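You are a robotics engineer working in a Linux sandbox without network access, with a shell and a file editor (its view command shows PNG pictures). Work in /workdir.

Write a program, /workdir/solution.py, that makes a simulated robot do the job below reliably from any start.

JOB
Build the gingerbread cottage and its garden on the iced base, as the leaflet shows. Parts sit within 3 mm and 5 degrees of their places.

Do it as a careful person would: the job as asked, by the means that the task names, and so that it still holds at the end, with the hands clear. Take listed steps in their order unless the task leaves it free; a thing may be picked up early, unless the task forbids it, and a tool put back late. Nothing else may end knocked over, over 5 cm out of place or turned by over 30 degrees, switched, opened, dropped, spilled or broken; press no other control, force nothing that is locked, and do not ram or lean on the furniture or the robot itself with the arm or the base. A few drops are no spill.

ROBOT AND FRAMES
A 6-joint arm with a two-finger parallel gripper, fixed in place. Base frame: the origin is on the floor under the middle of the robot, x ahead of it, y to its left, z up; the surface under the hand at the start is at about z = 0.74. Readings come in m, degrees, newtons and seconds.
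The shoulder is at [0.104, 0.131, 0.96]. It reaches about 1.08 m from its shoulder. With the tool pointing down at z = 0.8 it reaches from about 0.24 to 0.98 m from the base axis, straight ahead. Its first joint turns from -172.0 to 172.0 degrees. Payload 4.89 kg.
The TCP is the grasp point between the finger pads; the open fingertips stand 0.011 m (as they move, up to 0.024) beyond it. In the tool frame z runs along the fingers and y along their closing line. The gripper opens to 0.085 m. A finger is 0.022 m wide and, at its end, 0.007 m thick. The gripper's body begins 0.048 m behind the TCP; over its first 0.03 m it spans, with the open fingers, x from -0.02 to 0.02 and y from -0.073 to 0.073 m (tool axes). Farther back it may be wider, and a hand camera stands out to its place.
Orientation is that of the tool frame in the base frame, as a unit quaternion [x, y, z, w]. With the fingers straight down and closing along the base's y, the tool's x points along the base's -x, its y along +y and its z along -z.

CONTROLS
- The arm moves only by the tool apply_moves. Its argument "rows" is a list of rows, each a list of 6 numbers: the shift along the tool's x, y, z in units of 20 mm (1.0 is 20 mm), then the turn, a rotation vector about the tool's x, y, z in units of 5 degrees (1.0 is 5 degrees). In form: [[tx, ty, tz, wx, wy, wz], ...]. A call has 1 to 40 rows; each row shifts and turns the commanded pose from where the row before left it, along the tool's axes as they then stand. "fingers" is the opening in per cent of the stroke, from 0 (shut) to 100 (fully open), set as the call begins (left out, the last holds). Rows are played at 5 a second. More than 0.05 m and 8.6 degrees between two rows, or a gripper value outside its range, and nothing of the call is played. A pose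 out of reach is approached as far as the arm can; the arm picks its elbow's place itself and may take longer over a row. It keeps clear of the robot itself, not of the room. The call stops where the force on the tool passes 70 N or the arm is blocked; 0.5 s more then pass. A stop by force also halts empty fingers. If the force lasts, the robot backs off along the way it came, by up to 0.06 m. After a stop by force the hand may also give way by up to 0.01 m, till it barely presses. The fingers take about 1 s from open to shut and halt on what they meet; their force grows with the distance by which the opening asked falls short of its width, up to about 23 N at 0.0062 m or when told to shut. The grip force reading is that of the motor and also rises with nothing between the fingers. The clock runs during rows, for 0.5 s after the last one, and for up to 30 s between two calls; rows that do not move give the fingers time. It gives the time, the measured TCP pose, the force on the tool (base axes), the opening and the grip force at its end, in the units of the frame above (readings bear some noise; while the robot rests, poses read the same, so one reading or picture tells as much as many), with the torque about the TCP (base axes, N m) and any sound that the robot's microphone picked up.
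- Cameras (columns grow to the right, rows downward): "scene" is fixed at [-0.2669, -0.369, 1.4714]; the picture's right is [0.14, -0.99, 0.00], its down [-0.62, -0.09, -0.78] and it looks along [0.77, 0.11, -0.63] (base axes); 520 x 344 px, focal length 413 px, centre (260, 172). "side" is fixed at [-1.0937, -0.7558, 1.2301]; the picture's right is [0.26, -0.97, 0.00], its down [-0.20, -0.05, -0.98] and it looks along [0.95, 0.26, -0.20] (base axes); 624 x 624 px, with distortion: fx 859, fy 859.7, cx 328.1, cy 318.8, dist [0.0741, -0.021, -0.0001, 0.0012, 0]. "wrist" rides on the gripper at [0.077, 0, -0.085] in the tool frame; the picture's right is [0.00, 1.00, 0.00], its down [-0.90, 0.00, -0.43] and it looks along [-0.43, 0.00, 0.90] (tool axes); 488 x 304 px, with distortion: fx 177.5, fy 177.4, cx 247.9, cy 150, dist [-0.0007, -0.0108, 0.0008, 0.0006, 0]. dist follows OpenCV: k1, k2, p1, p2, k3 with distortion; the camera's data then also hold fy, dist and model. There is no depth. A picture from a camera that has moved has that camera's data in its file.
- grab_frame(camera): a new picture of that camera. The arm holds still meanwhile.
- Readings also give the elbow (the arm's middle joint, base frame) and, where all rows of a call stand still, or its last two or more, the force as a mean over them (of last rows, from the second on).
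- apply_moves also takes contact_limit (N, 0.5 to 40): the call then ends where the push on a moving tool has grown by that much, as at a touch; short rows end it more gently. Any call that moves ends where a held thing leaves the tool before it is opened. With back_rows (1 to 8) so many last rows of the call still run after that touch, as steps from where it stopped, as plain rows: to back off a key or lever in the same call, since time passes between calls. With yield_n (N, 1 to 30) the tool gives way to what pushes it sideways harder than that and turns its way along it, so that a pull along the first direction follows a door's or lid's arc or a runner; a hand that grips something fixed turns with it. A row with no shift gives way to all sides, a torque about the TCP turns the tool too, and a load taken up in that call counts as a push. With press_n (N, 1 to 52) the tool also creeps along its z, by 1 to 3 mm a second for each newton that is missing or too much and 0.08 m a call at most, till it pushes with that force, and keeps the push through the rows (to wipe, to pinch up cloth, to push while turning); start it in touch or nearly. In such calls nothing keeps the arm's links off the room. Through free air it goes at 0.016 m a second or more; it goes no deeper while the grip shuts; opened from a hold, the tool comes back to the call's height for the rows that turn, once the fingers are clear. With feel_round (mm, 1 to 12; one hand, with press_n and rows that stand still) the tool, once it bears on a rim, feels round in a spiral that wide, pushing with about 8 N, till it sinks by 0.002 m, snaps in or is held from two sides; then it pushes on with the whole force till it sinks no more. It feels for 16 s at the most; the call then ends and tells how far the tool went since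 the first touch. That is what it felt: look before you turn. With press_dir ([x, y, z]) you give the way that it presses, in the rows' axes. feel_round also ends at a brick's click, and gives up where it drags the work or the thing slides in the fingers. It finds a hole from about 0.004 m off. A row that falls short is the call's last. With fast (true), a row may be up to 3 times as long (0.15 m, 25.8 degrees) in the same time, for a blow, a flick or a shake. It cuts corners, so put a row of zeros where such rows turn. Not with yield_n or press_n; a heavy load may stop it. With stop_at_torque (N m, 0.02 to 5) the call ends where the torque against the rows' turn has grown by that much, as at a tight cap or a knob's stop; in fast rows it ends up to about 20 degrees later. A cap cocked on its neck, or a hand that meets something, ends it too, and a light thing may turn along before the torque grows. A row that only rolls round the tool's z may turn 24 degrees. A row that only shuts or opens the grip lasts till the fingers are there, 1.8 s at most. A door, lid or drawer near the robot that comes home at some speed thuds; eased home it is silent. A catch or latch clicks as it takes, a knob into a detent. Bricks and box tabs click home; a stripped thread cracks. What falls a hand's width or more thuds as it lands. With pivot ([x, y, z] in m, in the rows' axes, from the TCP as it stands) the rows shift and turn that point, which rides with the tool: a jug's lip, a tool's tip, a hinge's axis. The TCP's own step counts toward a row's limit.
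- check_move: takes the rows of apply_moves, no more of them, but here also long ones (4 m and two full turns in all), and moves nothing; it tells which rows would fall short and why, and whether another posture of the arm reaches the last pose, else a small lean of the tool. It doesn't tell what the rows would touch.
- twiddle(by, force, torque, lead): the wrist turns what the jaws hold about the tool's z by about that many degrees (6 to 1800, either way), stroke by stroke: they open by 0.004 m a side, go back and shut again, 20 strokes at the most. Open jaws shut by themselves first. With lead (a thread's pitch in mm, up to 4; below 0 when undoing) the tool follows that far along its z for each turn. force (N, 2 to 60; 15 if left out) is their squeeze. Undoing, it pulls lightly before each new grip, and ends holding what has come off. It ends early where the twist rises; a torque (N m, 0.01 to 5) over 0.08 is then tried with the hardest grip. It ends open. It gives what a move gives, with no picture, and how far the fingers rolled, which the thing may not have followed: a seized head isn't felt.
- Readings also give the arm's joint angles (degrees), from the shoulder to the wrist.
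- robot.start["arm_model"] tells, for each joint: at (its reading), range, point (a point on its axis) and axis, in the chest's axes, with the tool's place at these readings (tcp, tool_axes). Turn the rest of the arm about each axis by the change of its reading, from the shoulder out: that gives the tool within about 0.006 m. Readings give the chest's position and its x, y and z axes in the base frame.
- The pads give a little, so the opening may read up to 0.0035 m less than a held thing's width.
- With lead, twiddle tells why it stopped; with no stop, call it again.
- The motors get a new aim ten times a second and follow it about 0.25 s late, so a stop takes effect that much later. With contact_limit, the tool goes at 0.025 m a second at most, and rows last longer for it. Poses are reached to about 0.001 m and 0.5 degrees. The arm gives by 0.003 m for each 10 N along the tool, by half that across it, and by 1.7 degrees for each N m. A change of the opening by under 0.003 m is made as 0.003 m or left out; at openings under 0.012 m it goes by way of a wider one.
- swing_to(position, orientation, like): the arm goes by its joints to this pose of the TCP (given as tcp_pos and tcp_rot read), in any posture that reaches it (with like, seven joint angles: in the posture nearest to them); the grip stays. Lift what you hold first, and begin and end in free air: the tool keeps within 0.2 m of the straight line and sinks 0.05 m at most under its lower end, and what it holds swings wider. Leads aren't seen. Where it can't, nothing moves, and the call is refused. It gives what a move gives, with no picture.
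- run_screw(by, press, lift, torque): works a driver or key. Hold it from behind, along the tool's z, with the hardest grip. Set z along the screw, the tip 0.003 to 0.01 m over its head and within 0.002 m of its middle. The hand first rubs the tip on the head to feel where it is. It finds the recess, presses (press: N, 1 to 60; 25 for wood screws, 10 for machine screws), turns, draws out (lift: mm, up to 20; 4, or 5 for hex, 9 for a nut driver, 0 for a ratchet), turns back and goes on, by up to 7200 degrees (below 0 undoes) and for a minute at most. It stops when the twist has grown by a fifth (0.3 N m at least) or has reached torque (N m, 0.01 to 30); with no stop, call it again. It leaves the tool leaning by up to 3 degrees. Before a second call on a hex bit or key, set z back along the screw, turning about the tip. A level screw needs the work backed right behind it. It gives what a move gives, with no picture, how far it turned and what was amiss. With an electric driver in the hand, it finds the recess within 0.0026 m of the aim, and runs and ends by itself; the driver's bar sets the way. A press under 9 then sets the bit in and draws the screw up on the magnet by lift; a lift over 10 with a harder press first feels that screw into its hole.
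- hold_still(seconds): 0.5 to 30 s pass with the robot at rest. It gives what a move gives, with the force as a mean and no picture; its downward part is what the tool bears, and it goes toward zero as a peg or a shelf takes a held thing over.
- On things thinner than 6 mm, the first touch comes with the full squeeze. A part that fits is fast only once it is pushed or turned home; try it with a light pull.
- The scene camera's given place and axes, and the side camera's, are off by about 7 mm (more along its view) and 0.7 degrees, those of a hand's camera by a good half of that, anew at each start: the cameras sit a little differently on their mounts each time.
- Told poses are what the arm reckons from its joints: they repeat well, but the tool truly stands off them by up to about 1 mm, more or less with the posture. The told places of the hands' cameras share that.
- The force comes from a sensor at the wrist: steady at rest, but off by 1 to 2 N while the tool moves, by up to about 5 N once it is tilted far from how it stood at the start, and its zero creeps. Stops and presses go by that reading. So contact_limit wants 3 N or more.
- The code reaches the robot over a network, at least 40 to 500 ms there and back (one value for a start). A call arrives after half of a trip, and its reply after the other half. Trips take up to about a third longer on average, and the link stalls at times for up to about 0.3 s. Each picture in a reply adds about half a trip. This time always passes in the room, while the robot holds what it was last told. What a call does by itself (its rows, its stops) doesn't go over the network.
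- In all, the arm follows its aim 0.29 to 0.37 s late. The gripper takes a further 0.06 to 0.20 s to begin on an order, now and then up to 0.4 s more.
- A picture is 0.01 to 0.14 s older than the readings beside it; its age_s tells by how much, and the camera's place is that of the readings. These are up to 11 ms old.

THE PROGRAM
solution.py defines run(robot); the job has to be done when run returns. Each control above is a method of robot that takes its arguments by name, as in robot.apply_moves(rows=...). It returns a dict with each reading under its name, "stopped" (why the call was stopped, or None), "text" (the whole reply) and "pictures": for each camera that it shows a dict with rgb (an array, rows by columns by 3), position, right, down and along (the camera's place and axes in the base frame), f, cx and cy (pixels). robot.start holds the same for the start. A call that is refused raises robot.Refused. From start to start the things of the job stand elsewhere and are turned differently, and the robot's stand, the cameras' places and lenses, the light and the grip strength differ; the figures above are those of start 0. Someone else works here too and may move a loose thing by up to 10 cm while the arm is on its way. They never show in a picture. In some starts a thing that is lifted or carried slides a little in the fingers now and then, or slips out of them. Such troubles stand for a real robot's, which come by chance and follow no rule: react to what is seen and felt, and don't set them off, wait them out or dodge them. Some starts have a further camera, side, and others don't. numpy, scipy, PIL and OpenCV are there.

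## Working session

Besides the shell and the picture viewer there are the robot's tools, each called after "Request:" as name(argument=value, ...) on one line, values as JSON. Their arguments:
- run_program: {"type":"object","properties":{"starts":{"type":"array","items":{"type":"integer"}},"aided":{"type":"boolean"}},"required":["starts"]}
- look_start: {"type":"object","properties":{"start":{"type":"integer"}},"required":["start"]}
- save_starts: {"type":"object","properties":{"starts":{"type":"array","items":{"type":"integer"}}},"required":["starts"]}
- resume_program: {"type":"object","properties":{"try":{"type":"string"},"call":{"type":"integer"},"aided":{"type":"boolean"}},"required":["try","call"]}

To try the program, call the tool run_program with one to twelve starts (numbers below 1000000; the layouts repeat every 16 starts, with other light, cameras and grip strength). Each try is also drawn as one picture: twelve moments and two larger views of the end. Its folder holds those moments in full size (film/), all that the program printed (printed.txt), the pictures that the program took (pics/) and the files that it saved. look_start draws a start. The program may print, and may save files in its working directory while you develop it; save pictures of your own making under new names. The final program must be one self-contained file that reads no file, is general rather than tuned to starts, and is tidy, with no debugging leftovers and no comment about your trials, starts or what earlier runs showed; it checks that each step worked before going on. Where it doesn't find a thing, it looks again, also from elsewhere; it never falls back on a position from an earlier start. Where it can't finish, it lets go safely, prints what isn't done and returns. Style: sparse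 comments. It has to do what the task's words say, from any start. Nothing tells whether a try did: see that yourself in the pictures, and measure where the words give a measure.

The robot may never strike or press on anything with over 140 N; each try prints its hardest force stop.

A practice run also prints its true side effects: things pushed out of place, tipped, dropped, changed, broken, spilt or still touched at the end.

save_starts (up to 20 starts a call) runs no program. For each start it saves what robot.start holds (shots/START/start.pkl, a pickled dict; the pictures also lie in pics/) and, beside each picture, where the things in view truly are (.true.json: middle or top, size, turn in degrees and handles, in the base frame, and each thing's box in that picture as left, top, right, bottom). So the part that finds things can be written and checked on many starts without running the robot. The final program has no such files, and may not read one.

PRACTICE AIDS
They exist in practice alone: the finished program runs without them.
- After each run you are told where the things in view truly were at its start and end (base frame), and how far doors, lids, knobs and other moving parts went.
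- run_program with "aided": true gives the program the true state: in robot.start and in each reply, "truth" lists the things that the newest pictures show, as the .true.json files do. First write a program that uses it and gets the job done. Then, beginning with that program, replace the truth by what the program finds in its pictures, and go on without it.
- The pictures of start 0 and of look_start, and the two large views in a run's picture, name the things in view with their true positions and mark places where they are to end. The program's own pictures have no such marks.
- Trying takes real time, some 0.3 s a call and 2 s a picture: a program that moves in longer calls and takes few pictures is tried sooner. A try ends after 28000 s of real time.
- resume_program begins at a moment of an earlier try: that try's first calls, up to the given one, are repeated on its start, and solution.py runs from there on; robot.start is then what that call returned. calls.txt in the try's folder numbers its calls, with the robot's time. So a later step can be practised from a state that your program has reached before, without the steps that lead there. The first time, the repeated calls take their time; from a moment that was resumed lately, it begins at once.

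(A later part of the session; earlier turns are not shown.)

```bash
cd /workdir && cat > solution.py <<'E'
def run(robot):
    S=[0.0]*6
    def go(tag,rows,**k):
        r=robot.apply_moves(rows=rows,**k)
        ex=[l for l in r['text'].split('\n') if 'heard' in l or 'stopp' in l]
        if tag: print(tag,r['clock'],r['tcp_pos'],r.get('mean force') or r['wrist_force'],r['torque'],r['gripper_width'],r['gripper_force'],ex)
        return ex
    go('grip',[S]*3,fingers=4.5)
    for k in range(12):
        if go('push',[[0,0,0.05,0,0,0],S,S,S]): break
E
```

```text
(no output)
```

Request:
resume_program(try="009_start7", call=177)

```text
start 7: the program ran to its end; ended at 290 s after 5 calls; force stops 0; side effects: cottage tree broken; bit~0/1 is still touched; bit~0/3 is still touched; picture: runs/012_start7/film.png
truly, at the start (base frame, m): gingerbread wall middle [0.633, 0.003, 0.783], turned -135.0 degrees; gingerbread wall middle [0.682, -0.046, 0.783], turned -135.0 degrees; door gable middle [0.732, -0.096, 0.809], turned -135.0 degrees; window gable middle [0.781, -0.145, 0.809], turned -135.0 degrees; gingerbread roof middle [0.258, -0.385, 0.763], turned -45.0 degrees; gingerbread roof middle [0.329, -0.456, 0.763], turned -45.0 degrees; striped candy stick middle [0.212, -0.502, 0.77], turned -135.0 degrees; notched tree biscuit middle [0.406, -0.513, 0.791], turned -135.0 degrees; pointed tree biscuit middle [0.336, -0.583, 0.802], turned -135.0 degrees; orange lollipop middle [0.739, -0.249, 0.756], turned -112.0 degrees; iced cottage base middle [0.491, -0.279, 0.759], turned -135.0 degrees; grey biscuit board middle [0.491, -0.279, 0.755], turned -135.0 degrees; cottage leaflet middle [0.865, -0.396, 0.873], turned -147.0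 degrees
truly, at the end (base frame, m): gingerbread wall middle [0.546, -0.233, 0.791], turned 135.0 degrees; gingerbread wall middle [0.487, -0.292, 0.791], turned 135.0 degrees; door gable middle [0.488, -0.234, 0.827], turned -135.0 degrees; window gable middle [0.545, -0.291, 0.827], turned -135.0 degrees; gingerbread roof middle [0.542, -0.235, 0.867], turned 45.0 degrees; gingerbread roof middle [0.49, -0.289, 0.867], turned -135.0 degrees; striped candy stick middle [0.516, -0.262, 0.892], turned -135.0 degrees; notched tree biscuit middle [-3.355, 17.218, -59.959], turned -135.0 degrees; pointed tree biscuit middle [0.336, -0.583, 0.802], turned -135.0 degrees; orange lollipop middle [0.738, -0.252, 0.756], turned -114.0 degrees; iced cottage base middle [0.491, -0.279, 0.759], turned -135.0 degrees; grey biscuit board middle [0.491, -0.279, 0.755], turned -135.0 degrees
grip 283.4 [0.4076, -0.5128, 0.8216] [-0.93, 0.3, 0.12] [-0.06, -0.17, 0.02] 0.0069 20.6 []
push 284.9 [0.4077, -0.5127, 0.8216] [-1.05, 0.74, 2.51] [-0.1, -0.11, 0.01] 0.0069 19.9 []
push 286.5 [0.4077, -0.5128, 0.8216] [-1.27, 1.18, 4.85] [0.0, -0.12, 0.01] 0.0069 20.5 []
push 288.1 [0.4077, -0.5128, 0.8216] [-1.53, 1.7, 7.12] [0.01, -0.1, 0.0] 0.0069 20.3 []
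push 289.6 [0.408, -0.5128, 0.8175] [-0.69, 0.27, 1.27] [-0.03, -0.03, 0.01] 0.0081 21.3 ['heard: crash']
```

```bash
cd /workdir && python3 - <<'E'
import pickle,glob,numpy as np
L=pickle.load(open(glob.glob('/workdir/runs/009*/log.pkl')[0],'rb'))
calls=[l.split() for l in open(glob.glob('/workdir/runs/009*/calls.txt')[0])]
last=0
for c in L['calls']:
    if c['gripper_force']>10 and last<10: print(c['clock'],[x[0] for x in calls if len(x)>1 and x[1].replace('.','').isdigit() and abs(float(x[1])-c['clock'])<0.06 and 'apply' in x[-1]],c['gripper_width'])
    last=c['gripper_force']
E
cat > solution.py <<'E'
def run(robot):
    S=[0.0]*6
    def go(tag,rows,**k):
        r=robot.apply_moves(rows=rows,**k)
        ex=[l for l in r['text'].split('\n') if 'heard' in l or 'stopp' in l]
        if tag: print(tag,r['clock'],r['tcp_pos'],r.get('mean force') or r['wrist_force'],r['torque'],r['gripper_width'],r['gripper_force'],ex)
        return ex
    go('pre',[S]*3,fingers=16)
    go('grip',[S]*3,fingers=7.5)
    go('lift',[[0,0,-0.25,0,0,0]]*2+[S]*5)
    go('down',[[0,0,0.25,0,0,0]]*2+[S]*5)
    for k in range(8):
        if go('push',[[0,0,0.05,0,0,0],S,S,S]): break
    go('open',[S]*3,fingers=16)
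    go('up',[[0,0,-0.4,0,0,0],S,S])
    go('grip',[S]*3,fingers=4.5)
    for k in range(16):
        if go('push',[[0,0,0.05,0,0,0],S,S,S]): break
E
```

```text
40.9 ['23'] 0.0069
76.3 ['47'] 0.0069
116.7 ['73'] 0.0063
155.8 ['97'] 0.0063
192.4 ['120'] 0.018
223.1 ['139'] 0.018
254.4 ['158'] 0.012
283.2 ['178'] 0.0084
317.1 ['201'] 0.0069
378.4 ['231'] 0.0279
```

Request:
resume_program(try="009_start7", call=22)

```text
start 7: the program ran to its end; ended at 89 s after 31 calls; force stops 0; side effects: cottage wall is still touched; picture: runs/013_start7/film.png
truly, at the start (base frame, m): gingerbread wall middle [0.633, 0.003, 0.783], turned -135.0 degrees; gingerbread wall middle [0.682, -0.046, 0.783], turned -135.0 degrees; door gable middle [0.732, -0.096, 0.809], turned -135.0 degrees; window gable middle [0.781, -0.145, 0.809], turned -135.0 degrees; gingerbread roof middle [0.258, -0.385, 0.763], turned -45.0 degrees; gingerbread roof middle [0.329, -0.456, 0.763], turned -45.0 degrees; striped candy stick middle [0.212, -0.502, 0.77], turned -135.0 degrees; notched tree biscuit middle [0.406, -0.513, 0.791], turned -135.0 degrees; pointed tree biscuit middle [0.336, -0.583, 0.802], turned -135.0 degrees; orange lollipop middle [0.739, -0.249, 0.756], turned -112.0 degrees; iced cottage base middle [0.491, -0.279, 0.759], turned -135.0 degrees; grey biscuit board middle [0.491, -0.279, 0.755], turned -135.0 degrees; cottage leaflet middle [0.865, -0.396, 0.873], turned -147.0 degrees
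truly, at the end (base frame, m): gingerbread wall middle [0.634, 0.003, 0.783], turned -135.0 degrees; gingerbread wall middle [0.683, -0.046, 0.783], turned -135.0 degrees; door gable middle [0.732, -0.096, 0.809], turned -135.0 degrees; window gable middle [0.781, -0.145, 0.809], turned -135.0 degrees; gingerbread roof middle [0.258, -0.385, 0.763], turned -45.0 degrees; gingerbread roof middle [0.329, -0.456, 0.763], turned -45.0 degrees; striped candy stick middle [0.212, -0.502, 0.77], turned -135.0 degrees; notched tree biscuit middle [0.407, -0.513, 0.791], turned -135.0 degrees; pointed tree biscuit middle [0.336, -0.583, 0.802], turned -135.0 degrees; orange lollipop middle [0.738, -0.252, 0.756], turned -114.0 degrees; grey biscuit board middle [0.491, -0.279, 0.755], turned -135.0 degrees; iced cottage base middle [0.491, -0.279, 0.759], turned -135.0 degrees
.02, 0.0] 0.0069 1.4 []
down 46.9 [0.6341, 0.0036, 0.8158] [-0.19, 0.35, 0.68] [-0.03, 0.03, 0.02] 0.0069 1.7 []
push 48.5 [0.634, 0.0036, 0.8154] [-0.07, 0.45, 1.91] [-0.03, 0.03, 0.02] 0.0069 2.1 []
push 50.0 [0.634, 0.0038, 0.8139] [-0.05, 0.31, 2.08] [-0.04, -0.01, 0.02] 0.0069 0.9 []
push 51.6 [0.634, 0.0039, 0.8134] [0.06, 0.32, 1.87] [-0.01, 0.0, 0.02] 0.0069 1.2 []
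push 53.1 [0.6339, 0.0037, 0.8117] [-0.09, 0.07, 1.86] [0.0, 0.0, 0.02] 0.0069 1.7 []
push 54.7 [0.6339, 0.0037, 0.8112] [-0.04, 0.1, 1.77] [0.04, 0.03, 0.02] 0.0069 1.3 []
push 56.3 [0.634, 0.0039, 0.8099] [-0.06, 0.03, 1.98] [-0.02, 0.0, 0.02] 0.0069 1.5 []
push 57.9 [0.634, 0.0039, 0.8094] [-0.05, 0.04, 1.91] [0.03, 0.01, 0.02] 0.0069 1.7 []
push 59.5 [0.634, 0.0038, 0.8084] [-0.02, 0.04, 1.99] [0.01, 0.0, 0.01] 0.0069 1.6 []
open 61.2 [0.6338, 0.0036, 0.8075] [-0.2, -0.23, 0.39] [0.09, 0.01, 0.02] 0.0141 0.0 []
up 62.6 [0.6339, 0.0038, 0.8158] [-0.37, -0.16, -0.34] [0.04, 0.01, -0.01] 0.0141 0.1 []
grip 64.3 [0.6339, 0.0038, 0.8157] [-0.32, -0.15, -0.53] [0.01, -0.06, 0.0] 0.0069 19.7 []
push 65.9 [0.6339, 0.0037, 0.8157] [-0.52, -0.15, 2.09] [0.09, -0.07, 0.03] 0.0069 19.5 []
push 67.5 [0.6339, 0.0037, 0.8157] [-1.0, -0.12, 4.59] [0.18, -0.13, 0.0] 0.0069 19.8 []
push 69.0 [0.634, 0.0037, 0.8157] [-1.59, -0.03, 7.0] [0.1, 0.04, 0.0] 0.0069 19.0 []
push 70.6 [0.6341, 0.0036, 0.8157] [-2.21, 0.03, 9.34] [0.1, 0.0, 0.0] 0.0069 19.3 []
push 72.1 [0.6341, 0.0036, 0.8157] [-2.96, 0.3, 11.87] [0.04, 0.08, 0.0] 0.0069 18.8 []
push 73.7 [0.6341, 0.0036, 0.8157] [-3.54, 0.47, 14.21] [0.05, 0.14, 0.0] 0.0069 19.3 []
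push 75.2 [0.6342, 0.0036, 0.8157] [-4.13, 0.57, 16.57] [0.06, 0.11, -0.01] 0.0069 19.4 []
push 76.8 [0.6342, 0.0036, 0.8157] [-4.62, 0.67, 18.87] [0.09, 0.17, 0.0] 0.0069 19.7 []
push 78.3 [0.6343, 0.0036, 0.8156] [-5.16, 0.7, 21.1] [0.07, 0.1, -0.01] 0.0069 19.5 []
push 79.9 [0.6343, 0.0034, 0.8149] [-5.36, 0.8, 22.15] [0.11, 0.14, -0.01] 0.0069 19.4 []
push 81.5 [0.6344, 0.0036, 0.8142] [-5.42, 0.91, 22.22] [0.18, 0.14, -0.01] 0.0069 19.6 []
push 83.0 [0.6346, 0.0037, 0.8134] [-5.46, 0.94, 22.16] [0.11, 0.16, -0.01] 0.0069 19.6 []
push 84.6 [0.6345, 0.004, 0.8121] [-5.57, 0.97, 22.23] [0.11, 0.15, -0.01] 0.0069 18.9 []
push 86.1 [0.635, 0.0039, 0.8112] [-5.5, 1.14, 22.26] [0.09, 0.15, -0.02] 0.0069 19.0 []
push 87.7 [0.635, 0.004, 0.8103] [-5.57, 1.21, 22.4] [0.06, 0.14, -0.01] 0.0069 19.7 []
push 89.2 [0.6352, 0.004, 0.8096] [-2.2, 2.52, 22.52] [0.09, 0.11, 0.0] 0.0069 18.9 []
```

Request:
resume_program(try="009_start7", call=200)

```text
start 7: the program ran to its end; ended at 366 s after 31 calls; force stops 0; side effects: cottage tree broken; cottage tree is still touched; picture: runs/014_start7/film.png
truly, at the start (base frame, m): gingerbread wall middle [0.633, 0.003, 0.783], turned -135.0 degrees; gingerbread wall middle [0.682, -0.046, 0.783], turned -135.0 degrees; door gable middle [0.732, -0.096, 0.809], turned -135.0 degrees; window gable middle [0.781, -0.145, 0.809], turned -135.0 degrees; gingerbread roof middle [0.258, -0.385, 0.763], turned -45.0 degrees; gingerbread roof middle [0.329, -0.456, 0.763], turned -45.0 degrees; striped candy stick middle [0.212, -0.502, 0.77], turned -135.0 degrees; notched tree biscuit middle [0.406, -0.513, 0.791], turned -135.0 degrees; pointed tree biscuit middle [0.336, -0.583, 0.802], turned -135.0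 degrees; orange lollipop middle [0.739, -0.249, 0.756], turned -112.0 degrees; iced cottage base middle [0.491, -0.279, 0.759], turned -135.0 degrees; grey biscuit board middle [0.491, -0.279, 0.755], turned -135.0 degrees; cottage leaflet middle [0.865, -0.396, 0.873], turned -147.0 degrees
truly, at the end (base frame, m): gingerbread wall middle [0.546, -0.233, 0.791], turned 135.0 degrees; gingerbread wall middle [0.487, -0.292, 0.791], turned 135.0 degrees; door gable middle [0.488, -0.235, 0.827], turned -135.0 degrees; window gable middle [0.545, -0.291, 0.827], turned -135.0 degrees; gingerbread roof middle [0.542, -0.235, 0.867], turned 45.0 degrees; gingerbread roof middle [0.49, -0.289, 0.867], turned -135.0 degrees; striped candy stick middle [0.516, -0.262, 0.892], turned -135.0 degrees; notched tree biscuit middle [-3.355, 17.218, -59.959], turned -135.0 degrees; pointed tree biscuit middle [0.336, -0.585, 0.802], turned -135.0 degrees; orange lollipop middle [0.738, -0.252, 0.756], turned -114.0 degrees; iced cottage base middle [0.491, -0.279, 0.759], turned -135.0 degrees; grey biscuit board middle [0.491, -0.279, 0.755], turned -135.0 degrees
38, 0.16] [-0.07, -0.1, 0.01] 0.0069 0.7 []
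push 325.0 [0.337, -0.5835, 0.8562] [-0.86, 0.47, 1.41] [-0.07, -0.14, 0.02] 0.0069 1.1 []
push 326.6 [0.3372, -0.5834, 0.8547] [-0.88, 0.42, 1.75] [-0.08, -0.09, 0.02] 0.0069 0.8 []
push 328.1 [0.3371, -0.5833, 0.8541] [-0.91, 0.41, 1.56] [-0.07, -0.08, 0.02] 0.0069 1.3 []
push 329.7 [0.3373, -0.5837, 0.853] [-0.85, 0.45, 1.58] [-0.07, -0.13, 0.02] 0.0069 1.4 []
push 331.2 [0.3372, -0.5836, 0.8522] [-0.8, 0.39, 1.57] [-0.08, -0.11, 0.03] 0.0069 0.9 []
push 332.8 [0.3372, -0.5835, 0.8514] [-0.79, 0.4, 1.56] [-0.06, -0.13, 0.03] 0.0069 1.2 []
push 334.4 [0.3372, -0.5833, 0.8498] [-0.61, 0.11, 1.11] [-0.01, -0.05, 0.02] 0.0069 0.8 []
push 335.9 [0.3372, -0.5834, 0.8492] [-0.58, 0.04, 1.33] [0.0, -0.03, 0.02] 0.0069 1.4 []
open 337.5 [0.3372, -0.5834, 0.8492] [-0.48, 0.08, 0.18] [0.0, -0.03, 0.02] 0.0141 0.0 []
up 338.9 [0.3371, -0.5834, 0.8564] [-0.19, 0.09, -0.2] [-0.02, -0.01, 0.01] 0.0141 0.1 []
grip 340.6 [0.3371, -0.5834, 0.8564] [-0.16, -0.02, -0.34] [-0.03, 0.0, 0.01] 0.0069 20.9 []
push 342.2 [0.3371, -0.5834, 0.8564] [-0.18, 0.3, 1.91] [-0.01, 0.02, 0.01] 0.0069 20.4 []
push 343.7 [0.3371, -0.5835, 0.8564] [-0.28, 0.65, 4.09] [0.02, 0.0, 0.0] 0.0069 20.1 []
push 345.3 [0.3372, -0.5836, 0.8564] [-0.36, 1.11, 6.48] [0.09, 0.03, 0.0] 0.0069 20.5 []
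push 346.8 [0.3372, -0.5838, 0.8563] [-0.33, 1.46, 8.58] [0.12, 0.02, 0.01] 0.0069 20.3 []
push 348.4 [0.3377, -0.5839, 0.8564] [-0.23, 1.77, 10.85] [0.13, 0.04, 0.0] 0.0069 20.4 []
push 349.9 [0.3379, -0.5842, 0.8564] [-0.14, 2.0, 13.04] [0.09, 0.0, 0.0] 0.0069 21.0 []
push 351.5 [0.3375, -0.5838, 0.8564] [-0.52, 0.99, 14.66] [0.06, -0.06, 0.0] 0.0069 20.6 []
push 353.1 [0.3379, -0.5843, 0.8564] [0.06, 2.66, 17.53] [0.07, 0.02, 0.0] 0.0072 21.1 []
push 354.6 [0.3376, -0.5841, 0.8564] [-0.3, 1.81, 19.36] [0.03, -0.08, 0.01] 0.0072 20.3 []
push 356.2 [0.3379, -0.5843, 0.8563] [-1.12, 1.96, 21.18] [0.06, 0.03, 0.0] 0.0072 20.3 []
push 357.7 [0.3377, -0.5842, 0.856] [-0.15, 2.35, 23.06] [0.01, 0.02, 0.01] 0.0072 20.8 []
push 359.3 [0.3376, -0.5842, 0.8559] [-0.4, 2.4, 23.04] [0.03, 0.02, 0.0] 0.0072 21.1 []
push 360.8 [0.3368, -0.5839, 0.8498] [-1.13, 0.73, 15.42] [0.08, -0.01, 0.02] 0.0069 11.7 []
push 362.4 [0.3369, -0.5837, 0.8487] [-1.32, 0.05, 13.9] [0.03, 0.02, 0.03] 0.0069 11.3 []
push 364.0 [0.3368, -0.5838, 0.8474] [-1.07, 0.67, 13.62] [0.13, 0.0, 0.03] 0.0069 11.1 []
push 365.5 [0.3367, -0.5837, 0.8464] [-1.49, 0.28, 13.82] [0.04, 0.04, 0.03] 0.0069 12.1 []
```

```bash
cd /workdir && cat > solution.py <<'E'
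def run(robot):
    S=[0.0]*6
    def go(tag,rows,**k):
        r=robot.apply_moves(rows=rows,**k)
        ex=[l for l in r['text'].split('\n') if 'heard' in l or 'stopp' in l]
        if tag: print(tag,r['tcp_pos'],r.get('mean force') or r['wrist_force'],r['gripper_width'],r['gripper_force'],ex)
        return ex
    go('down',[[0,0,0.15,0,0,0]]*10,contact_limit=4)
    if go('grip',[S]*3,fingers=4.5): return
    robot.grab_frame(camera='wrist')
    go('open',[S]*3,fingers=27)
    if go('grip',[S]*3,fingers=0): return
    for k in range(11):
        if go('push',[[0,0,0.05,0,0,0],S,S,S]): break
E
```

```text
(no output)
```

Request:
resume_program(try="009_start7", call=177)

```text
start 7: the program ran to its end; ended at 290 s after 5 calls; force stops 0; side effects: cottage tree broken; bit~0/0 is still touched; bit~0/1 is still touched; bit~0/3 is still touched; bit~0/4 is still touched; bit~0/6 is still touched; picture: runs/015_start7/film.png
truly, at the start (base frame, m): gingerbread wall middle [0.633, 0.003, 0.783], turned -135.0 degrees; gingerbread wall middle [0.682, -0.046, 0.783], turned -135.0 degrees; door gable middle [0.732, -0.096, 0.809], turned -135.0 degrees; window gable middle [0.781, -0.145, 0.809], turned -135.0 degrees; gingerbread roof middle [0.258, -0.385, 0.763], turned -45.0 degrees; gingerbread roof middle [0.329, -0.456, 0.763], turned -45.0 degrees; striped candy stick middle [0.212, -0.502, 0.77], turned -135.0 degrees; notched tree biscuit middle [0.406, -0.513, 0.791], turned -135.0 degrees; pointed tree biscuit middle [0.336, -0.583, 0.802], turned -135.0 degrees; orange lollipop middle [0.739, -0.249, 0.756], turned -112.0 degrees; iced cottage base middle [0.491, -0.279, 0.759], turned -135.0 degrees; grey biscuit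 board middle [0.491, -0.279, 0.755], turned -135.0 degrees; cottage leaflet middle [0.865, -0.396, 0.873], turned -147.0 degrees
truly, at the end (base frame, m): gingerbread wall middle [0.546, -0.233, 0.791], turned 135.0 degrees; gingerbread wall middle [0.487, -0.292, 0.791], turned 135.0 degrees; door gable middle [0.488, -0.234, 0.827], turned -135.0 degrees; window gable middle [0.545, -0.291, 0.827], turned -135.0 degrees; gingerbread roof middle [0.542, -0.235, 0.867], turned 45.0 degrees; gingerbread roof middle [0.49, -0.289, 0.867], turned -135.0 degrees; striped candy stick middle [0.516, -0.262, 0.892], turned -135.0 degrees; notched tree biscuit middle [-3.355, 17.219, -59.959], turned -135.0 degrees; pointed tree biscuit middle [0.336, -0.583, 0.802], turned -135.0 degrees; orange lollipop middle [0.738, -0.252, 0.756], turned -114.0 degrees; iced cottage base middle [0.491, -0.279, 0.759], turned -135.0 degrees; grey biscuit board middle [0.491, -0.279, 0.755], turned -135.0 degrees
down [0.4081, -0.5129, 0.792] [-0.6, 0.2, 0.5] 0.0237 0.0 []
grip [0.4078, -0.5125, 0.7918] [-1.15, 0.66, 0.7] 0.0069 19.6 []
open [0.4077, -0.5124, 0.7918] [-0.66, -0.04, 0.5] 0.0225 0.1 []
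grip [0.4075, -0.5124, 0.7923] [-1.07, 0.95, 1.02] 0.0075 23.1 ['heard: crash']
```

```bash
cd /workdir && ls . src tmp runs && cat build.sh && cat src/10_geometry.py src/20_vision.py
```

```text
.:
build.sh
core.py
pics
runs
shots
solution.py
src
start0
tmp

runs:
002_start7
003_start7
004_start7
005_start7
006_start7
007_start7
008_start7
009_start7
010_start7
011_start7
012_start7
013_start7
014_start7
015_start7

src:
10_geometry.py
20_vision.py
30_arm.py
40_job.py
dbg.py

tmp:
a.png
all_scene.png
all_wrist.png
b.png
cal0.py
cal1.py
cal7.pkl
exp1.py
exp2.py
fits.py
geo.py
imp.py
lay.py
leaf.py
lg.py
lol.py
mont.py
rect.py
strip.py
t1.py
#!/bin/bash
cd /workdir
cat src/[0-9]*.py > core.py
if [ "$1" = final ]; then cp core.py solution.py; else cat core.py src/dbg.py $1 > solution.py; fi
python3 -c "import solution"
"""Builds the gingerbread cottage and its garden. Lengths are in mm, angles in degrees.

The board frame has its origin on the board under the middle of the iced base, x toward the
garden, y toward the back of the cottage and z up.
"""
import itertools

import cv2
import numpy as np
from scipy.optimize import least_squares
from scipy.spatial.transform import Rotation

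UP = np.array([0.0, 0.0, 1.0])


class Trouble(Exception):
    """A step did not work."""


# ---------------------------------------------------------------- poses

def frame(shift=(0, 0, 0), turn=(0, 0, 0)):
    pose = np.eye(4)
    pose[:3, :3] = cv2.Rodrigues(np.radians(np.asarray(turn, float)))[0]
    pose[:3, 3] = shift
    return pose


def yawed(shift, yaw):
    return frame(shift, (0, 0, yaw))


def from_axes(origin, x, z):
    z = unit(z)
    y = unit(np.cross(z, x))
    pose = frame(origin)
    pose[:3, :3] = np.column_stack([np.cross(y, z), y, z])
    return pose


def inv(pose):
    back = np.eye(4)
    back[:3, :3] = pose[:3, :3].T
    back[:3, 3] = -pose[:3, :3].T @ pose[:3, 3]
    return back


def carry(pose, points):
    return np.asarray(points, float) @ pose[:3, :3].T + pose[:3, 3]


def turn_of(pose):
    return Rotation.from_matrix(pose[:3, :3]).as_rotvec(degrees=True)


def raised(pose, height):
    return frame(UP * height) @ pose


def unit(v):
    v = np.asarray(v, float)
    return v / np.maximum(np.linalg.norm(v, axis=-1, keepdims=True), 1e-9)


def gap(a, b):
    """Distance and angle between two poses."""
    return np.linalg.norm(a[:3, 3] - b[:3, 3]), np.linalg.norm(turn_of(inv(a) @ b))


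def span(reach, step):
    count = int(round(reach / step))
    return np.arange(-count, count + 1) * step


# ---------------------------------------------------------------- shapes

def line(a, b, spacing=2.0, inset=1.0):
    """Rows of point and tangent along a straight edge."""
    a, b = np.asarray(a, float), np.asarray(b, float)
    length = np.linalg.norm(b - a)
    if length < 3 * inset:
        return np.zeros((0, 6))
    at = np.linspace(inset, length - inset, max(2, int(length / spacing)))
    way = (b - a) / length
    return np.column_stack([a + at[:, None] * way, np.tile(way, (len(at), 1))])


def ring(centre, axis, radius, count):
    basis = from_axes(centre, np.roll(axis, 1) + (0.3, 0.5, 0.1), axis)[:3, :3]
    angle = np.linspace(0, 2 * np.pi, count, endpoint=False)
    out = np.column_stack([np.cos(angle), np.sin(angle), 0 * angle]) @ basis.T
    return np.column_stack([centre + radius * out, np.cross(basis[:, 2], out)])


class Prism:
    """An outline in x and z, drawn out along y."""
    GRAIN = 0.25

    def __init__(self, outline, half):
        self.outline, self.half = np.array(outline, float), half
        low, high = self.outline.min(0), self.outline.max(0)
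        self.low, self.high = np.array([low[0], -half, low[1]]), np.array([high[0], half, high[1]])
        self.corner = low - 2
        filled = np.zeros(((high - low + 4) / self.GRAIN).astype(int)[::-1] + 1, np.uint8)
        cv2.fillPoly(filled, [np.round((self.outline - self.corner) / self.GRAIN).astype(np.int32)], 1)
        self.inside = cv2.erode(filled, np.ones((3, 3), np.uint8)) > 0
        self.outside = cv2.distanceTransform(1 - filled, cv2.DIST_L2, 5) * self.GRAIN
        rims = []
        for before, here, after in zip(np.roll(self.outline, 1, 0), self.outline, np.roll(self.outline, -1, 0)):
            rims += [line((here[0], y, here[1]), (after[0], y, after[1])) for y in (-half, half)]
            if unit(here - before) @ unit(after - here) < 0.6:
                rims.append(line((here[0], -half, here[1]), (here[0], half, here[1]), min(2.0, half / 5)))
        self.rims = np.vstack(rims)

    def edges(self, eye):
        return self.rims[~self.hides(self.rims[:, :3], eye)]

    def cell(self, points):
        index = np.round((points[..., ::2] - self.corner) / self.GRAIN).astype(int)
        index = np.clip(index, 0, np.array(self.inside.shape[::-1]) - 1)
        return index[..., 1], index[..., 0]

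    def hides(self, points, eye):
        ray = eye - points
        ray = np.where(abs(ray) < 1e-6, 1e-6, ray)
        ends = np.stack([(self.low + 0.02 - points) / ray, (self.high - 0.02 - points) / ray])
        enter, leave = np.maximum(ends.min(0).max(1), 0), np.minimum(ends.max(0).min(1), 1)
        at = enter[:, None] + (leave - enter)[:, None] * np.linspace(0, 1, 40)
        samples = points[:, None] + at[..., None] * ray[:, None]
        return (leave > enter) & self.inside[self.cell(samples)].any(1)

    def distance(self, points):
        near = np.clip(points, self.low, self.high)
        return np.hypot(np.linalg.norm(points - near, axis=-1), self.outside[self.cell(near)])


def box(half_x, half_y, bottom, top):
    return Prism([(-half_x, bottom), (half_x, bottom), (half_x, top), (-half_x, top)], half_y)


def biscuit(right_half):
    return Prism(right_half + [(-x, z) for x, z in right_half[::-1] if x], 3.5)


class Rungs:
    """The short edges across a biscuit's rim. They show even between the fingers that hold it."""
    in_hand = True

    def __init__(self, prism):
        self.prism = prism
        self.rims = np.array([(x, y, z, 0, 1, 0) for x, z in prism.outline for y in (-1.5, -0.5, 0.5, 1.5)])

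    def edges(self, eye):
        return self.rims[~self.prism.hides(self.rims[:, :3], eye)]


class Round:
    """Balls (centre, radius) and rods (end, end, radius); their edges depend on the view."""

    def __init__(self, balls=(), rods=()):
        self.balls = [(np.array(c, float), r) for c, r in balls]
        self.rods = [(np.array(a, float), np.array(b, float), r) for a, b, r in rods]

    def edges(self, eye):
        rims = []
        for centre, radius in self.balls:
            sine = radius / np.linalg.norm(eye - centre)
            way = unit(eye - centre)
            rims.append(ring(centre + way * radius * sine, way, radius * np.sqrt(1 - sine ** 2), 48))
        for a, b, radius in self.rods:
            way = unit(b - a)
            out = eye - a - way * ((eye - a) @ way)
            sine = min(radius / np.linalg.norm(out), 1)
            side = np.cross(way, unit(out)) * np.sqrt(1 - sine ** 2)
            for sign in (-1, 1):
                offset = radius * (unit(out) * sine + sign * side)
                rims.append(line(a + offset, b + offset))
            rims += [ring(end, way, radius, 20) for end in (a, b)]
        rims = np.vstack(rims)
        return rims[~self.hides(rims[:, :3], eye)]

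    def distance(self, points):
        apart = [np.linalg.norm(points - centre, axis=-1) - radius for centre, radius in self.balls]
        for a, b, radius in self.rods:
            way, length = unit(b - a), np.linalg.norm(b - a)
            along = (points - a) @ way
            across = np.linalg.norm(points - a - along[..., None] * way, axis=-1)
            apart.append(np.maximum(across - radius, abs(along - length / 2) - length / 2))
        return np.min(apart, axis=0)

    def hides(self, points, eye):
        samples = points[:, None] + unit(eye - points)[:, None] * np.arange(0.5, 90, 1.5)[:, None]
        return (self.distance(samples) < -0.2).any(1)


class Group:
    """A shape with attachments that hide things and take up room, but show no edges."""

    def __init__(self, main, *others):
        self.main, self.all = main, (main, *others)

    def edges(self, eye):
        rims = self.main.edges(eye)
        return rims[~self.hides(rims[:, :3], eye)]

    def hides(self, points, eye):
        return np.any([shape.hides(points, eye) for shape in self.all], axis=0)

    def distance(self, points):
        return np.min([shape.distance(points) for shape in self.all], axis=0)


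class Icing:
    """The edges of the base's white top; the white lies to the left of each tangent."""
    bright_left = True

    def __init__(self):
        rims = [line((-105, -95, ICING), (105, -95, ICING), 5), line((125, -75, ICING), (125, 75, ICING), 5),
                line((105, 95, ICING), (-105, 95, ICING), 5), line((-125, 75, ICING), (-125, -75, ICING), 5)]
        for cut in CUTS:
            cut = np.column_stack([cut, np.full(len(cut), ICING)])
            rims += [line(a, b, 3, 2) for a, b in zip(cut, np.roll(cut, -1, 0))]
        self.rims = np.vstack(rims + [ring(np.array([*HOLE, ICING]), -UP, 3.4, 12)])

    def edges(self, eye):
        return self.rims


TABLE = 740.0
BOARD_THICKNESS = 10.0
ICING = 18.0
SLOT_FLOOR = 8.0
HOUSE = np.array([-30.0, 5.0])
TREE = np.array([78.0, -35.0])
HOLE = np.array([82.0, 52.0])
CROSS_ARM = np.array([(-4.2, 4.2), (-4.2, 18.7), (4.2, 18.7)])
CUTS = [HOUSE + (x, 0) + np.array([(-4.2, -58.7), (-4.2, 58.7), (4.2, 58.7), (4.2, -58.7)]) for x in (-42, 42)]
CUTS.append(TREE + np.vstack([CROSS_ARM @ yawed((0, 0, 0), 90 * k)[:2, :2] for k in range(4)]))

BASE_TOP = Icing()
WALL = biscuit([(58, 0), (58, 66), (46.2, 66), (44.2, 64), (44.2, 36), (35.8, 36), (35.8, 64), (33.8, 66)])
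GABLE = biscuit([(37.8, 0), (37.8, 28), (46.2, 28), (46.2, 0), (60, 0), (60, 52), (70.5, 62.5), (63.5, 69.5),
                 (56, 62), (0, 118)])
TREE_SIDE = [(18, 0), (18, 12), (32, 12), (20, 38), (27, 38), (14.5, 60), (20, 60)]
NOTCHED_TREE = biscuit(TREE_SIDE + [(11.5, 82), (6.2, 82), (4.2, 80), (4.2, 40)])
POINTED_TREE = biscuit([(4.2, 42), (4.2, 0)] + TREE_SIDE + [(0, 104)])
ROOF = Group(box(38, 62, 0, 6), Round(balls=[((0, 0, 17), 9)], rods=[((0, 0, 6), (0, 0, 17), 9)]))
STICK = Round(rods=[((0, -60, 0), (0, 60, 0), 6)])
BALL = Round(balls=[((0, 0, 0), 15)])
LOLLIPOP = Round(balls=[((0, 0, 0), 15)], rods=[((0, 0, -14), (0, 0, -66), 2.6)])


# ---------------------------------------------------------------- the hand

def fingertip(opening):
    """How far the fingertips stand beyond the TCP."""
    return np.sqrt(57.5 ** 2 - (opening / 2 - 5.7) ** 2) - 33.0


def finger_hulls(opening):
    """Corner points of the fingers' convex pieces, in the tool frame."""
    tip, inner = fingertip(opening), opening / 2
    pieces = [[(11, inner, tip), (11, inner + 8, tip), (11, inner, tip - 38), (11, inner + 16, tip - 30)],
              [(14, inner + 1, tip - 38), (14, inner + 16, tip - 28), (14, inner + 33, tip - 48),
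               (14, inner + 1, tip - 50)],
              [(20, inner + 3, tip - 48), (20, inner + 32, tip - 48), (20, 72, -70), (20, 7, -75)]]
    hulls = [np.array([(sx * x, side * y, z) for x, y, z in piece for sx in (-1, 1)])
             for piece in pieces for side in (-1, 1)]
    return hulls + [np.array(list(itertools.product((-20, 20), (-30, 30), (-48, -75))))]


# ---------------------------------------------------------------- pictures

class View:
    """A picture with its camera; mount corrects the camera's told pose."""

    def __init__(self, picture, mount=np.eye(4), tool=None, opening=None):
        axes = Rotation.from_matrix(np.column_stack([picture[k] for k in ('right', 'down', 'along')]))
        self.told = frame(np.array(picture['position']) * 1000, axes.as_rotvec(degrees=True))
        self.pose, self.tool = self.told @ mount, tool
        self.focal = np.array([picture['f'], picture.get('fy', picture['f'])])
        self.centre = np.array([picture['cx'], picture['cy']]) - 0.5
        self.dist = np.array(picture.get('dist', np.zeros(5)), float)
        self.rgb = np.asarray(picture['rgb'], np.float32)
        soft = cv2.GaussianBlur(self.rgb, (0, 0), 0.5)
        level = cv2.GaussianBlur(self.rgb.mean(2), (0, 0), 2.5)[..., None] + 25
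        self.slopes = [cv2.Scharr(soft, cv2.CV_32F, *way) / 32 for way in ((1, 0), (0, 1))]
        self.level = level
        self.inside = np.zeros(self.rgb.shape[:2], np.uint8)
        self.inside[3:-3, 3:-3] = 1
        self.free = self.inside.copy()
        if tool is not None:
            for hull in finger_hulls(opening):
                pixels = np.round(self.project(carry(tool, hull))).astype(np.int32)
                cv2.fillConvexPoly(self.free, cv2.convexHull(pixels), 0)
            self.free = cv2.erode(self.free, np.ones((5, 5), np.uint8))

    @property
    def eye(self):
        return self.pose[:3, 3]

    def project(self, points, pose=None):
        local = carry(inv(self.pose if pose is None else pose), points)
        depth = np.maximum(local[..., 2], 1.0)
        x, y = local[..., 0] / depth, local[..., 1] / depth
        k1, k2, p1, p2, k3 = self.dist
        r2 = np.minimum(x * x + y * y, 3.6)
        radial = 1 + r2 * (k1 + r2 * (k2 + r2 * k3))
        bent = np.stack([x * radial + 2 * p1 * x * y + p2 * (r2 + 2 * x * x),
                         y * radial + p1 * (r2 + 2 * y * y) + 2 * p2 * x * y], -1)
        return np.clip(bent * self.focal + self.centre, -5000, 5000)

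    def ray(self, pixel):
        matrix = np.array([[self.focal[0], 0, self.centre[0]], [0, self.focal[1], self.centre[1]], [0, 0, 1]])
        x, y = cv2.undistortPoints(np.array([[pixel]], float), matrix, self.dist)[0, 0]
        return unit(self.pose[:3, :3] @ (x, y, 1))

    def at_height(self, pixel, height):
        ray = self.ray(pixel)
        return self.eye + ray * (height - self.eye[2]) / min(ray[2], -0.05)

    @staticmethod
    def sample(image, pixels, how=cv2.INTER_LINEAR):
        grid = pixels.reshape(-1, pixels.shape[-2], 2).astype(np.float32)
        return cv2.remap(image, grid, None, how).reshape(pixels.shape[:-1] + image.shape[2:])

    def shows(self, pixels, shape=None):
        return self.sample(self.inside if hasattr(shape, 'in_hand') else self.free, pixels, cv2.INTER_NEAREST) > 0

    def colours(self, points):
        """Colours at these points, and where they are in plain view."""
        pixels = self.project(points)
        return self.sample(self.rgb, pixels), self.shows(pixels)

    def contrast(self, pixels, normals, signed=False, how=cv2.INTER_LINEAR):
        """Colour change across an edge; signed, it counts only a rise of brightness."""
        change = sum(self.sample(self.slopes[k], pixels, how) * normals[..., k, None] for k in (0, 1))
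        return np.maximum(change[..., 1], 0) if signed else np.sqrt((change ** 2).mean(-1))

    def visible_edges(self, shape, pose, others):
        rims = shape.edges(carry(inv(pose), self.eye))
        points = carry(pose, rims[:, :3])
        if not len(points):
            return rims
        keep = self.shows(self.project(points), shape)
        for other, where in others:
            back = inv(where)
            keep &= ~other.hides(carry(back, points), carry(back, self.eye))
        return rims[keep]

    def outline(self, points, tangents):
        """Pixels of edge points and the normals there, to the left of the tangents."""
        pixels = self.project(points)
        way = unit(self.project(points + 0.1 * tangents) - pixels)
        return pixels, way[..., ::-1] * (1, -1)

    def match(self, shape, pose, others, reach):
        """Model points, with the nearest clear edge in the picture for each."""
        rims = self.visible_edges(shape, pose, others)
        if not len(rims):
            return np.zeros((0, 3)), np.zeros((0, 2)), np.zeros((0, 2)), np.zeros(0)
        pixels, normals = self.outline(carry(pose, rims[:, :3]), rims[:, 3:] @ pose[:3, :3].T)
        offsets = span(reach + 0.25, 0.25)
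        profile = self.contrast(pixels[:, None] + offsets[:, None] * normals[:, None], normals[:, None],
                                getattr(shape, 'bright_left', False), cv2.INTER_CUBIC)
        left, middle, right = profile[:, :-2], profile[:, 1:-1], profile[:, 2:]
        peaks = middle * (middle > left) * (middle >= right)
        best = (peaks * np.exp(-(offsets[1:-1] / reach) ** 2)).argmax(1)
        left, middle, right, peak = (a[np.arange(len(best)), best] for a in (left, middle, right, peaks))
        offset = offsets[1 + best] + 0.125 * (right - left) / np.maximum(2 * middle - left - right, 1e-3) * (peak > 0)
        strength = peak / self.sample(self.level[..., 0], pixels)
        return rims[:, :3], pixels + offset[:, None] * normals, normals, np.clip((strength - 0.015) / 0.06, 0, 1)


def search(views, shape, poses, others=()):
    """The one of these poses whose edges lie best on the pictures' edges."""
    poses = np.array(poses)
    middle = poses[len(poses) // 2]
    score = np.zeros(len(poses))
    for view in views:
        rims = view.visible_edges(shape, middle, others)
        rims = rims[::max(1, len(rims) // 200)]
        for first in range(0, len(poses) if len(rims) else 0, 2000):
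            turns = poses[first:first + 2000, :3, :3].transpose(0, 2, 1)
            points = rims[:, :3] @ turns + poses[first:first + 2000, None, :3, 3]
            pixels, normals = view.outline(points, rims[:, 3:] @ turns)
            strength = view.contrast(pixels, normals, getattr(shape, 'bright_left', False))
            strength = strength / (view.sample(view.level[..., 0], pixels) + 1) * view.shows(pixels, shape)
            score[first:first + 2000] += (strength / (strength + 0.06)).sum(1)
    return poses[score.argmax()]


def around(pose, **spans):
    """Poses near this one; x, y, z shift along its axes and rx, ry, rz turn about them."""
    steps = [span(*spans[key]) if key in spans else [0.0] for key in ('x', 'y', 'z', 'rx', 'ry', 'rz')]
    steps = np.array(list(itertools.product(*steps)))
    moves = np.tile(np.eye(4), (len(steps), 1, 1))
    moves[:, :3, 3] = steps[:, :3]
    moves[:, :3, :3] = Rotation.from_rotvec(steps[:, 3:], degrees=True).as_matrix()
    return pose @ moves


def refine(views, shape, pose, doubt, others=(), reaches=(3, 2, 1.5, 1.5)):
    """Fits the pose to the edges. Gives the pose and the share of edges that it explains."""
    doubt = np.array(doubt, float)
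    free = doubt > 0
    values = np.zeros(free.sum())

    def moved(values):
        step = np.zeros(6)
        step[free] = values
        return pose @ frame(step[:3], step[3:])

    for reach in reaches:
        matches = [view.match(shape, moved(values), others, reach) for view in views]
        weight = np.concatenate([m[3] for m in matches])
        if weight.sum() < 8:
            return pose, 0.0

        def misses(values):
            now = moved(values)
            return np.concatenate([((view.project(carry(now, points)) - found) * normals).sum(1)
                                   for view, (points, found, normals, _) in zip(views, matches)])

        for _ in range(4):
            miss = misses(values)
            slope = np.column_stack([(misses(values + step) - miss) / 0.01 for step in 0.01 * np.eye(len(values))])
            trust = weight / (1 + (miss / (0.25 * reach)) ** 2) ** 2
            normal = slope.T @ (slope * trust[:, None]) + np.diag(doubt[free] ** -2)
            values = values - np.linalg.solve(normal, slope.T @ (trust * miss) + values * doubt[free] ** -2)
    return moved(values), float(np.mean((weight > 0.2) & (abs(misses(values)) < 0.8)))


def spot_base(view, height, centre, reach, grain):
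    """Matches the base's pattern in the picture as seen from above. Gives a score and the board's pose."""
    grid = np.stack(np.meshgrid(span(reach, grain), span(reach, grain)), -1) + centre
    colours, seen = view.colours(np.dstack([grid, np.full(grid.shape[:2], height + ICING)]))
    if seen.sum() < 100:
        return -1.0, None
    white = np.log(colours.min(2) + 20)
    white[~seen] = np.median(white[seen])
    pattern = np.full((341, 341), -0.5, np.float32)
    cv2.rectangle(pattern, (170 - 105, 170 - 75), (170 + 105, 170 + 75), 0.0, 40)
    cv2.rectangle(pattern, (170 - 105, 170 - 75), (170 + 105, 170 + 75), 0.0, -1)
    cv2.fillPoly(pattern, [np.round(cut + 170).astype(np.int32) for cut in CUTS], -1.2)
    pattern = cv2.GaussianBlur(pattern, (0, 0), grain / 2)
    used = np.zeros_like(pattern)
    used[170 - 110:170 + 111, 170 - 140:170 + 141] = 1
    steps = span(180, grain)
    local = np.stack(np.meshgrid(steps, steps), -1)
    best = (-1.0, None)
    for yaw in range(0, 360, 3):
        pixels = local @ yawed((0, 0, 0), yaw)[:2, :2] + 170
        scores = cv2.matchTemplate(white, View.sample(pattern, pixels), cv2.TM_CCOEFF_NORMED,
                                   mask=View.sample(used, pixels, cv2.INTER_NEAREST))
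        scores[~(abs(scores) <= 1)] = -1
        row, column = np.unravel_index(scores.argmax(), scores.shape)
        if scores[row, column] > best[0]:
            place = grid[row + len(steps) // 2, column + len(steps) // 2]
            best = (float(scores[row, column]), yawed((*place, height), yaw))
    return best


def is_red(rgb):
    red, green, blue = np.moveaxis(rgb + 4, -1, 0)
    return (red > 1.9 * green) & (blue > 0.72 * green) & (red > 60)


def is_orange(rgb):
    red, green, blue = np.moveaxis(rgb + 4, -1, 0)
    return (blue < 0.3 * red) & (green > 0.36 * red) & (green < 0.8 * red) & (red > 0.55 * np.percentile(red, 70))


def whitest(views, poses):
    """The one of these poses of the lollipop whose stick is most white beside its surroundings."""
    along = np.arange(-62, -18, 2.0)[:, None]
    score = np.zeros(len(poses))
    for view in views:
        middle = poses[:, None, :3, 3] + along * poses[:, None, :3, 2]
        aside = 5.5 * unit(np.cross(poses[:, None, :3, 2], middle - view.eye))
        (on, seen), (left, _), (right, _) = (view.colours(middle + k * aside) for k in (0, -1, 1))
        lead = np.log((on.min(2) + 20) / (np.maximum(left.min(2), right.min(2)) + 20))
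        score += (np.clip(lead, -0.1, 0.2) * seen).sum(1)
    return poses[score.argmax()]


def blobs(view, test, height, radius):
    """Places at this height of round patches of a colour that are about this large."""
    mask = cv2.morphologyEx(test(view.rgb).astype(np.uint8), cv2.MORPH_CLOSE, np.ones((3, 3), np.uint8))
    found = []
    for contour in cv2.findContours(mask, cv2.RETR_EXTERNAL, cv2.CHAIN_APPROX_NONE)[0]:
        pixel, sides, _ = cv2.minAreaRect(contour)
        point = view.at_height(pixel, height)
        across = 2 * radius * view.focal[0] / carry(inv(view.pose), point)[2]
        if 0.45 * across < min(sides) + 1 < 1.5 * across and max(sides) < 2.5 * across:
            found.append(point)
    return found


def calibrate(views, boards, start):
    """The camera's mount and the board's pose that explain all views; boards holds each view's own fit."""
    matches = [view.match(BASE_TOP, board, (), 2) for view, board in zip(views, boards)]

    def unpack(values):
        return frame(values[:3], values[3:6]), start @ yawed(values[6:9], values[9])

    def misses(values):
        mount, board = unpack(values)
        return np.concatenate([((view.project(carry(board, points), view.told @ mount) - found) * normals).sum(1)
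                               * weight for view, (points, found, normals, weight) in zip(views, matches)])

    rough = least_squares(misses, np.zeros(10), loss='soft_l1', f_scale=0.5)
    fine = least_squares(misses, rough.x, loss='cauchy', f_scale=0.3)
    return (*unpack(fine.x), float(np.median(abs(fine.fun))))
```

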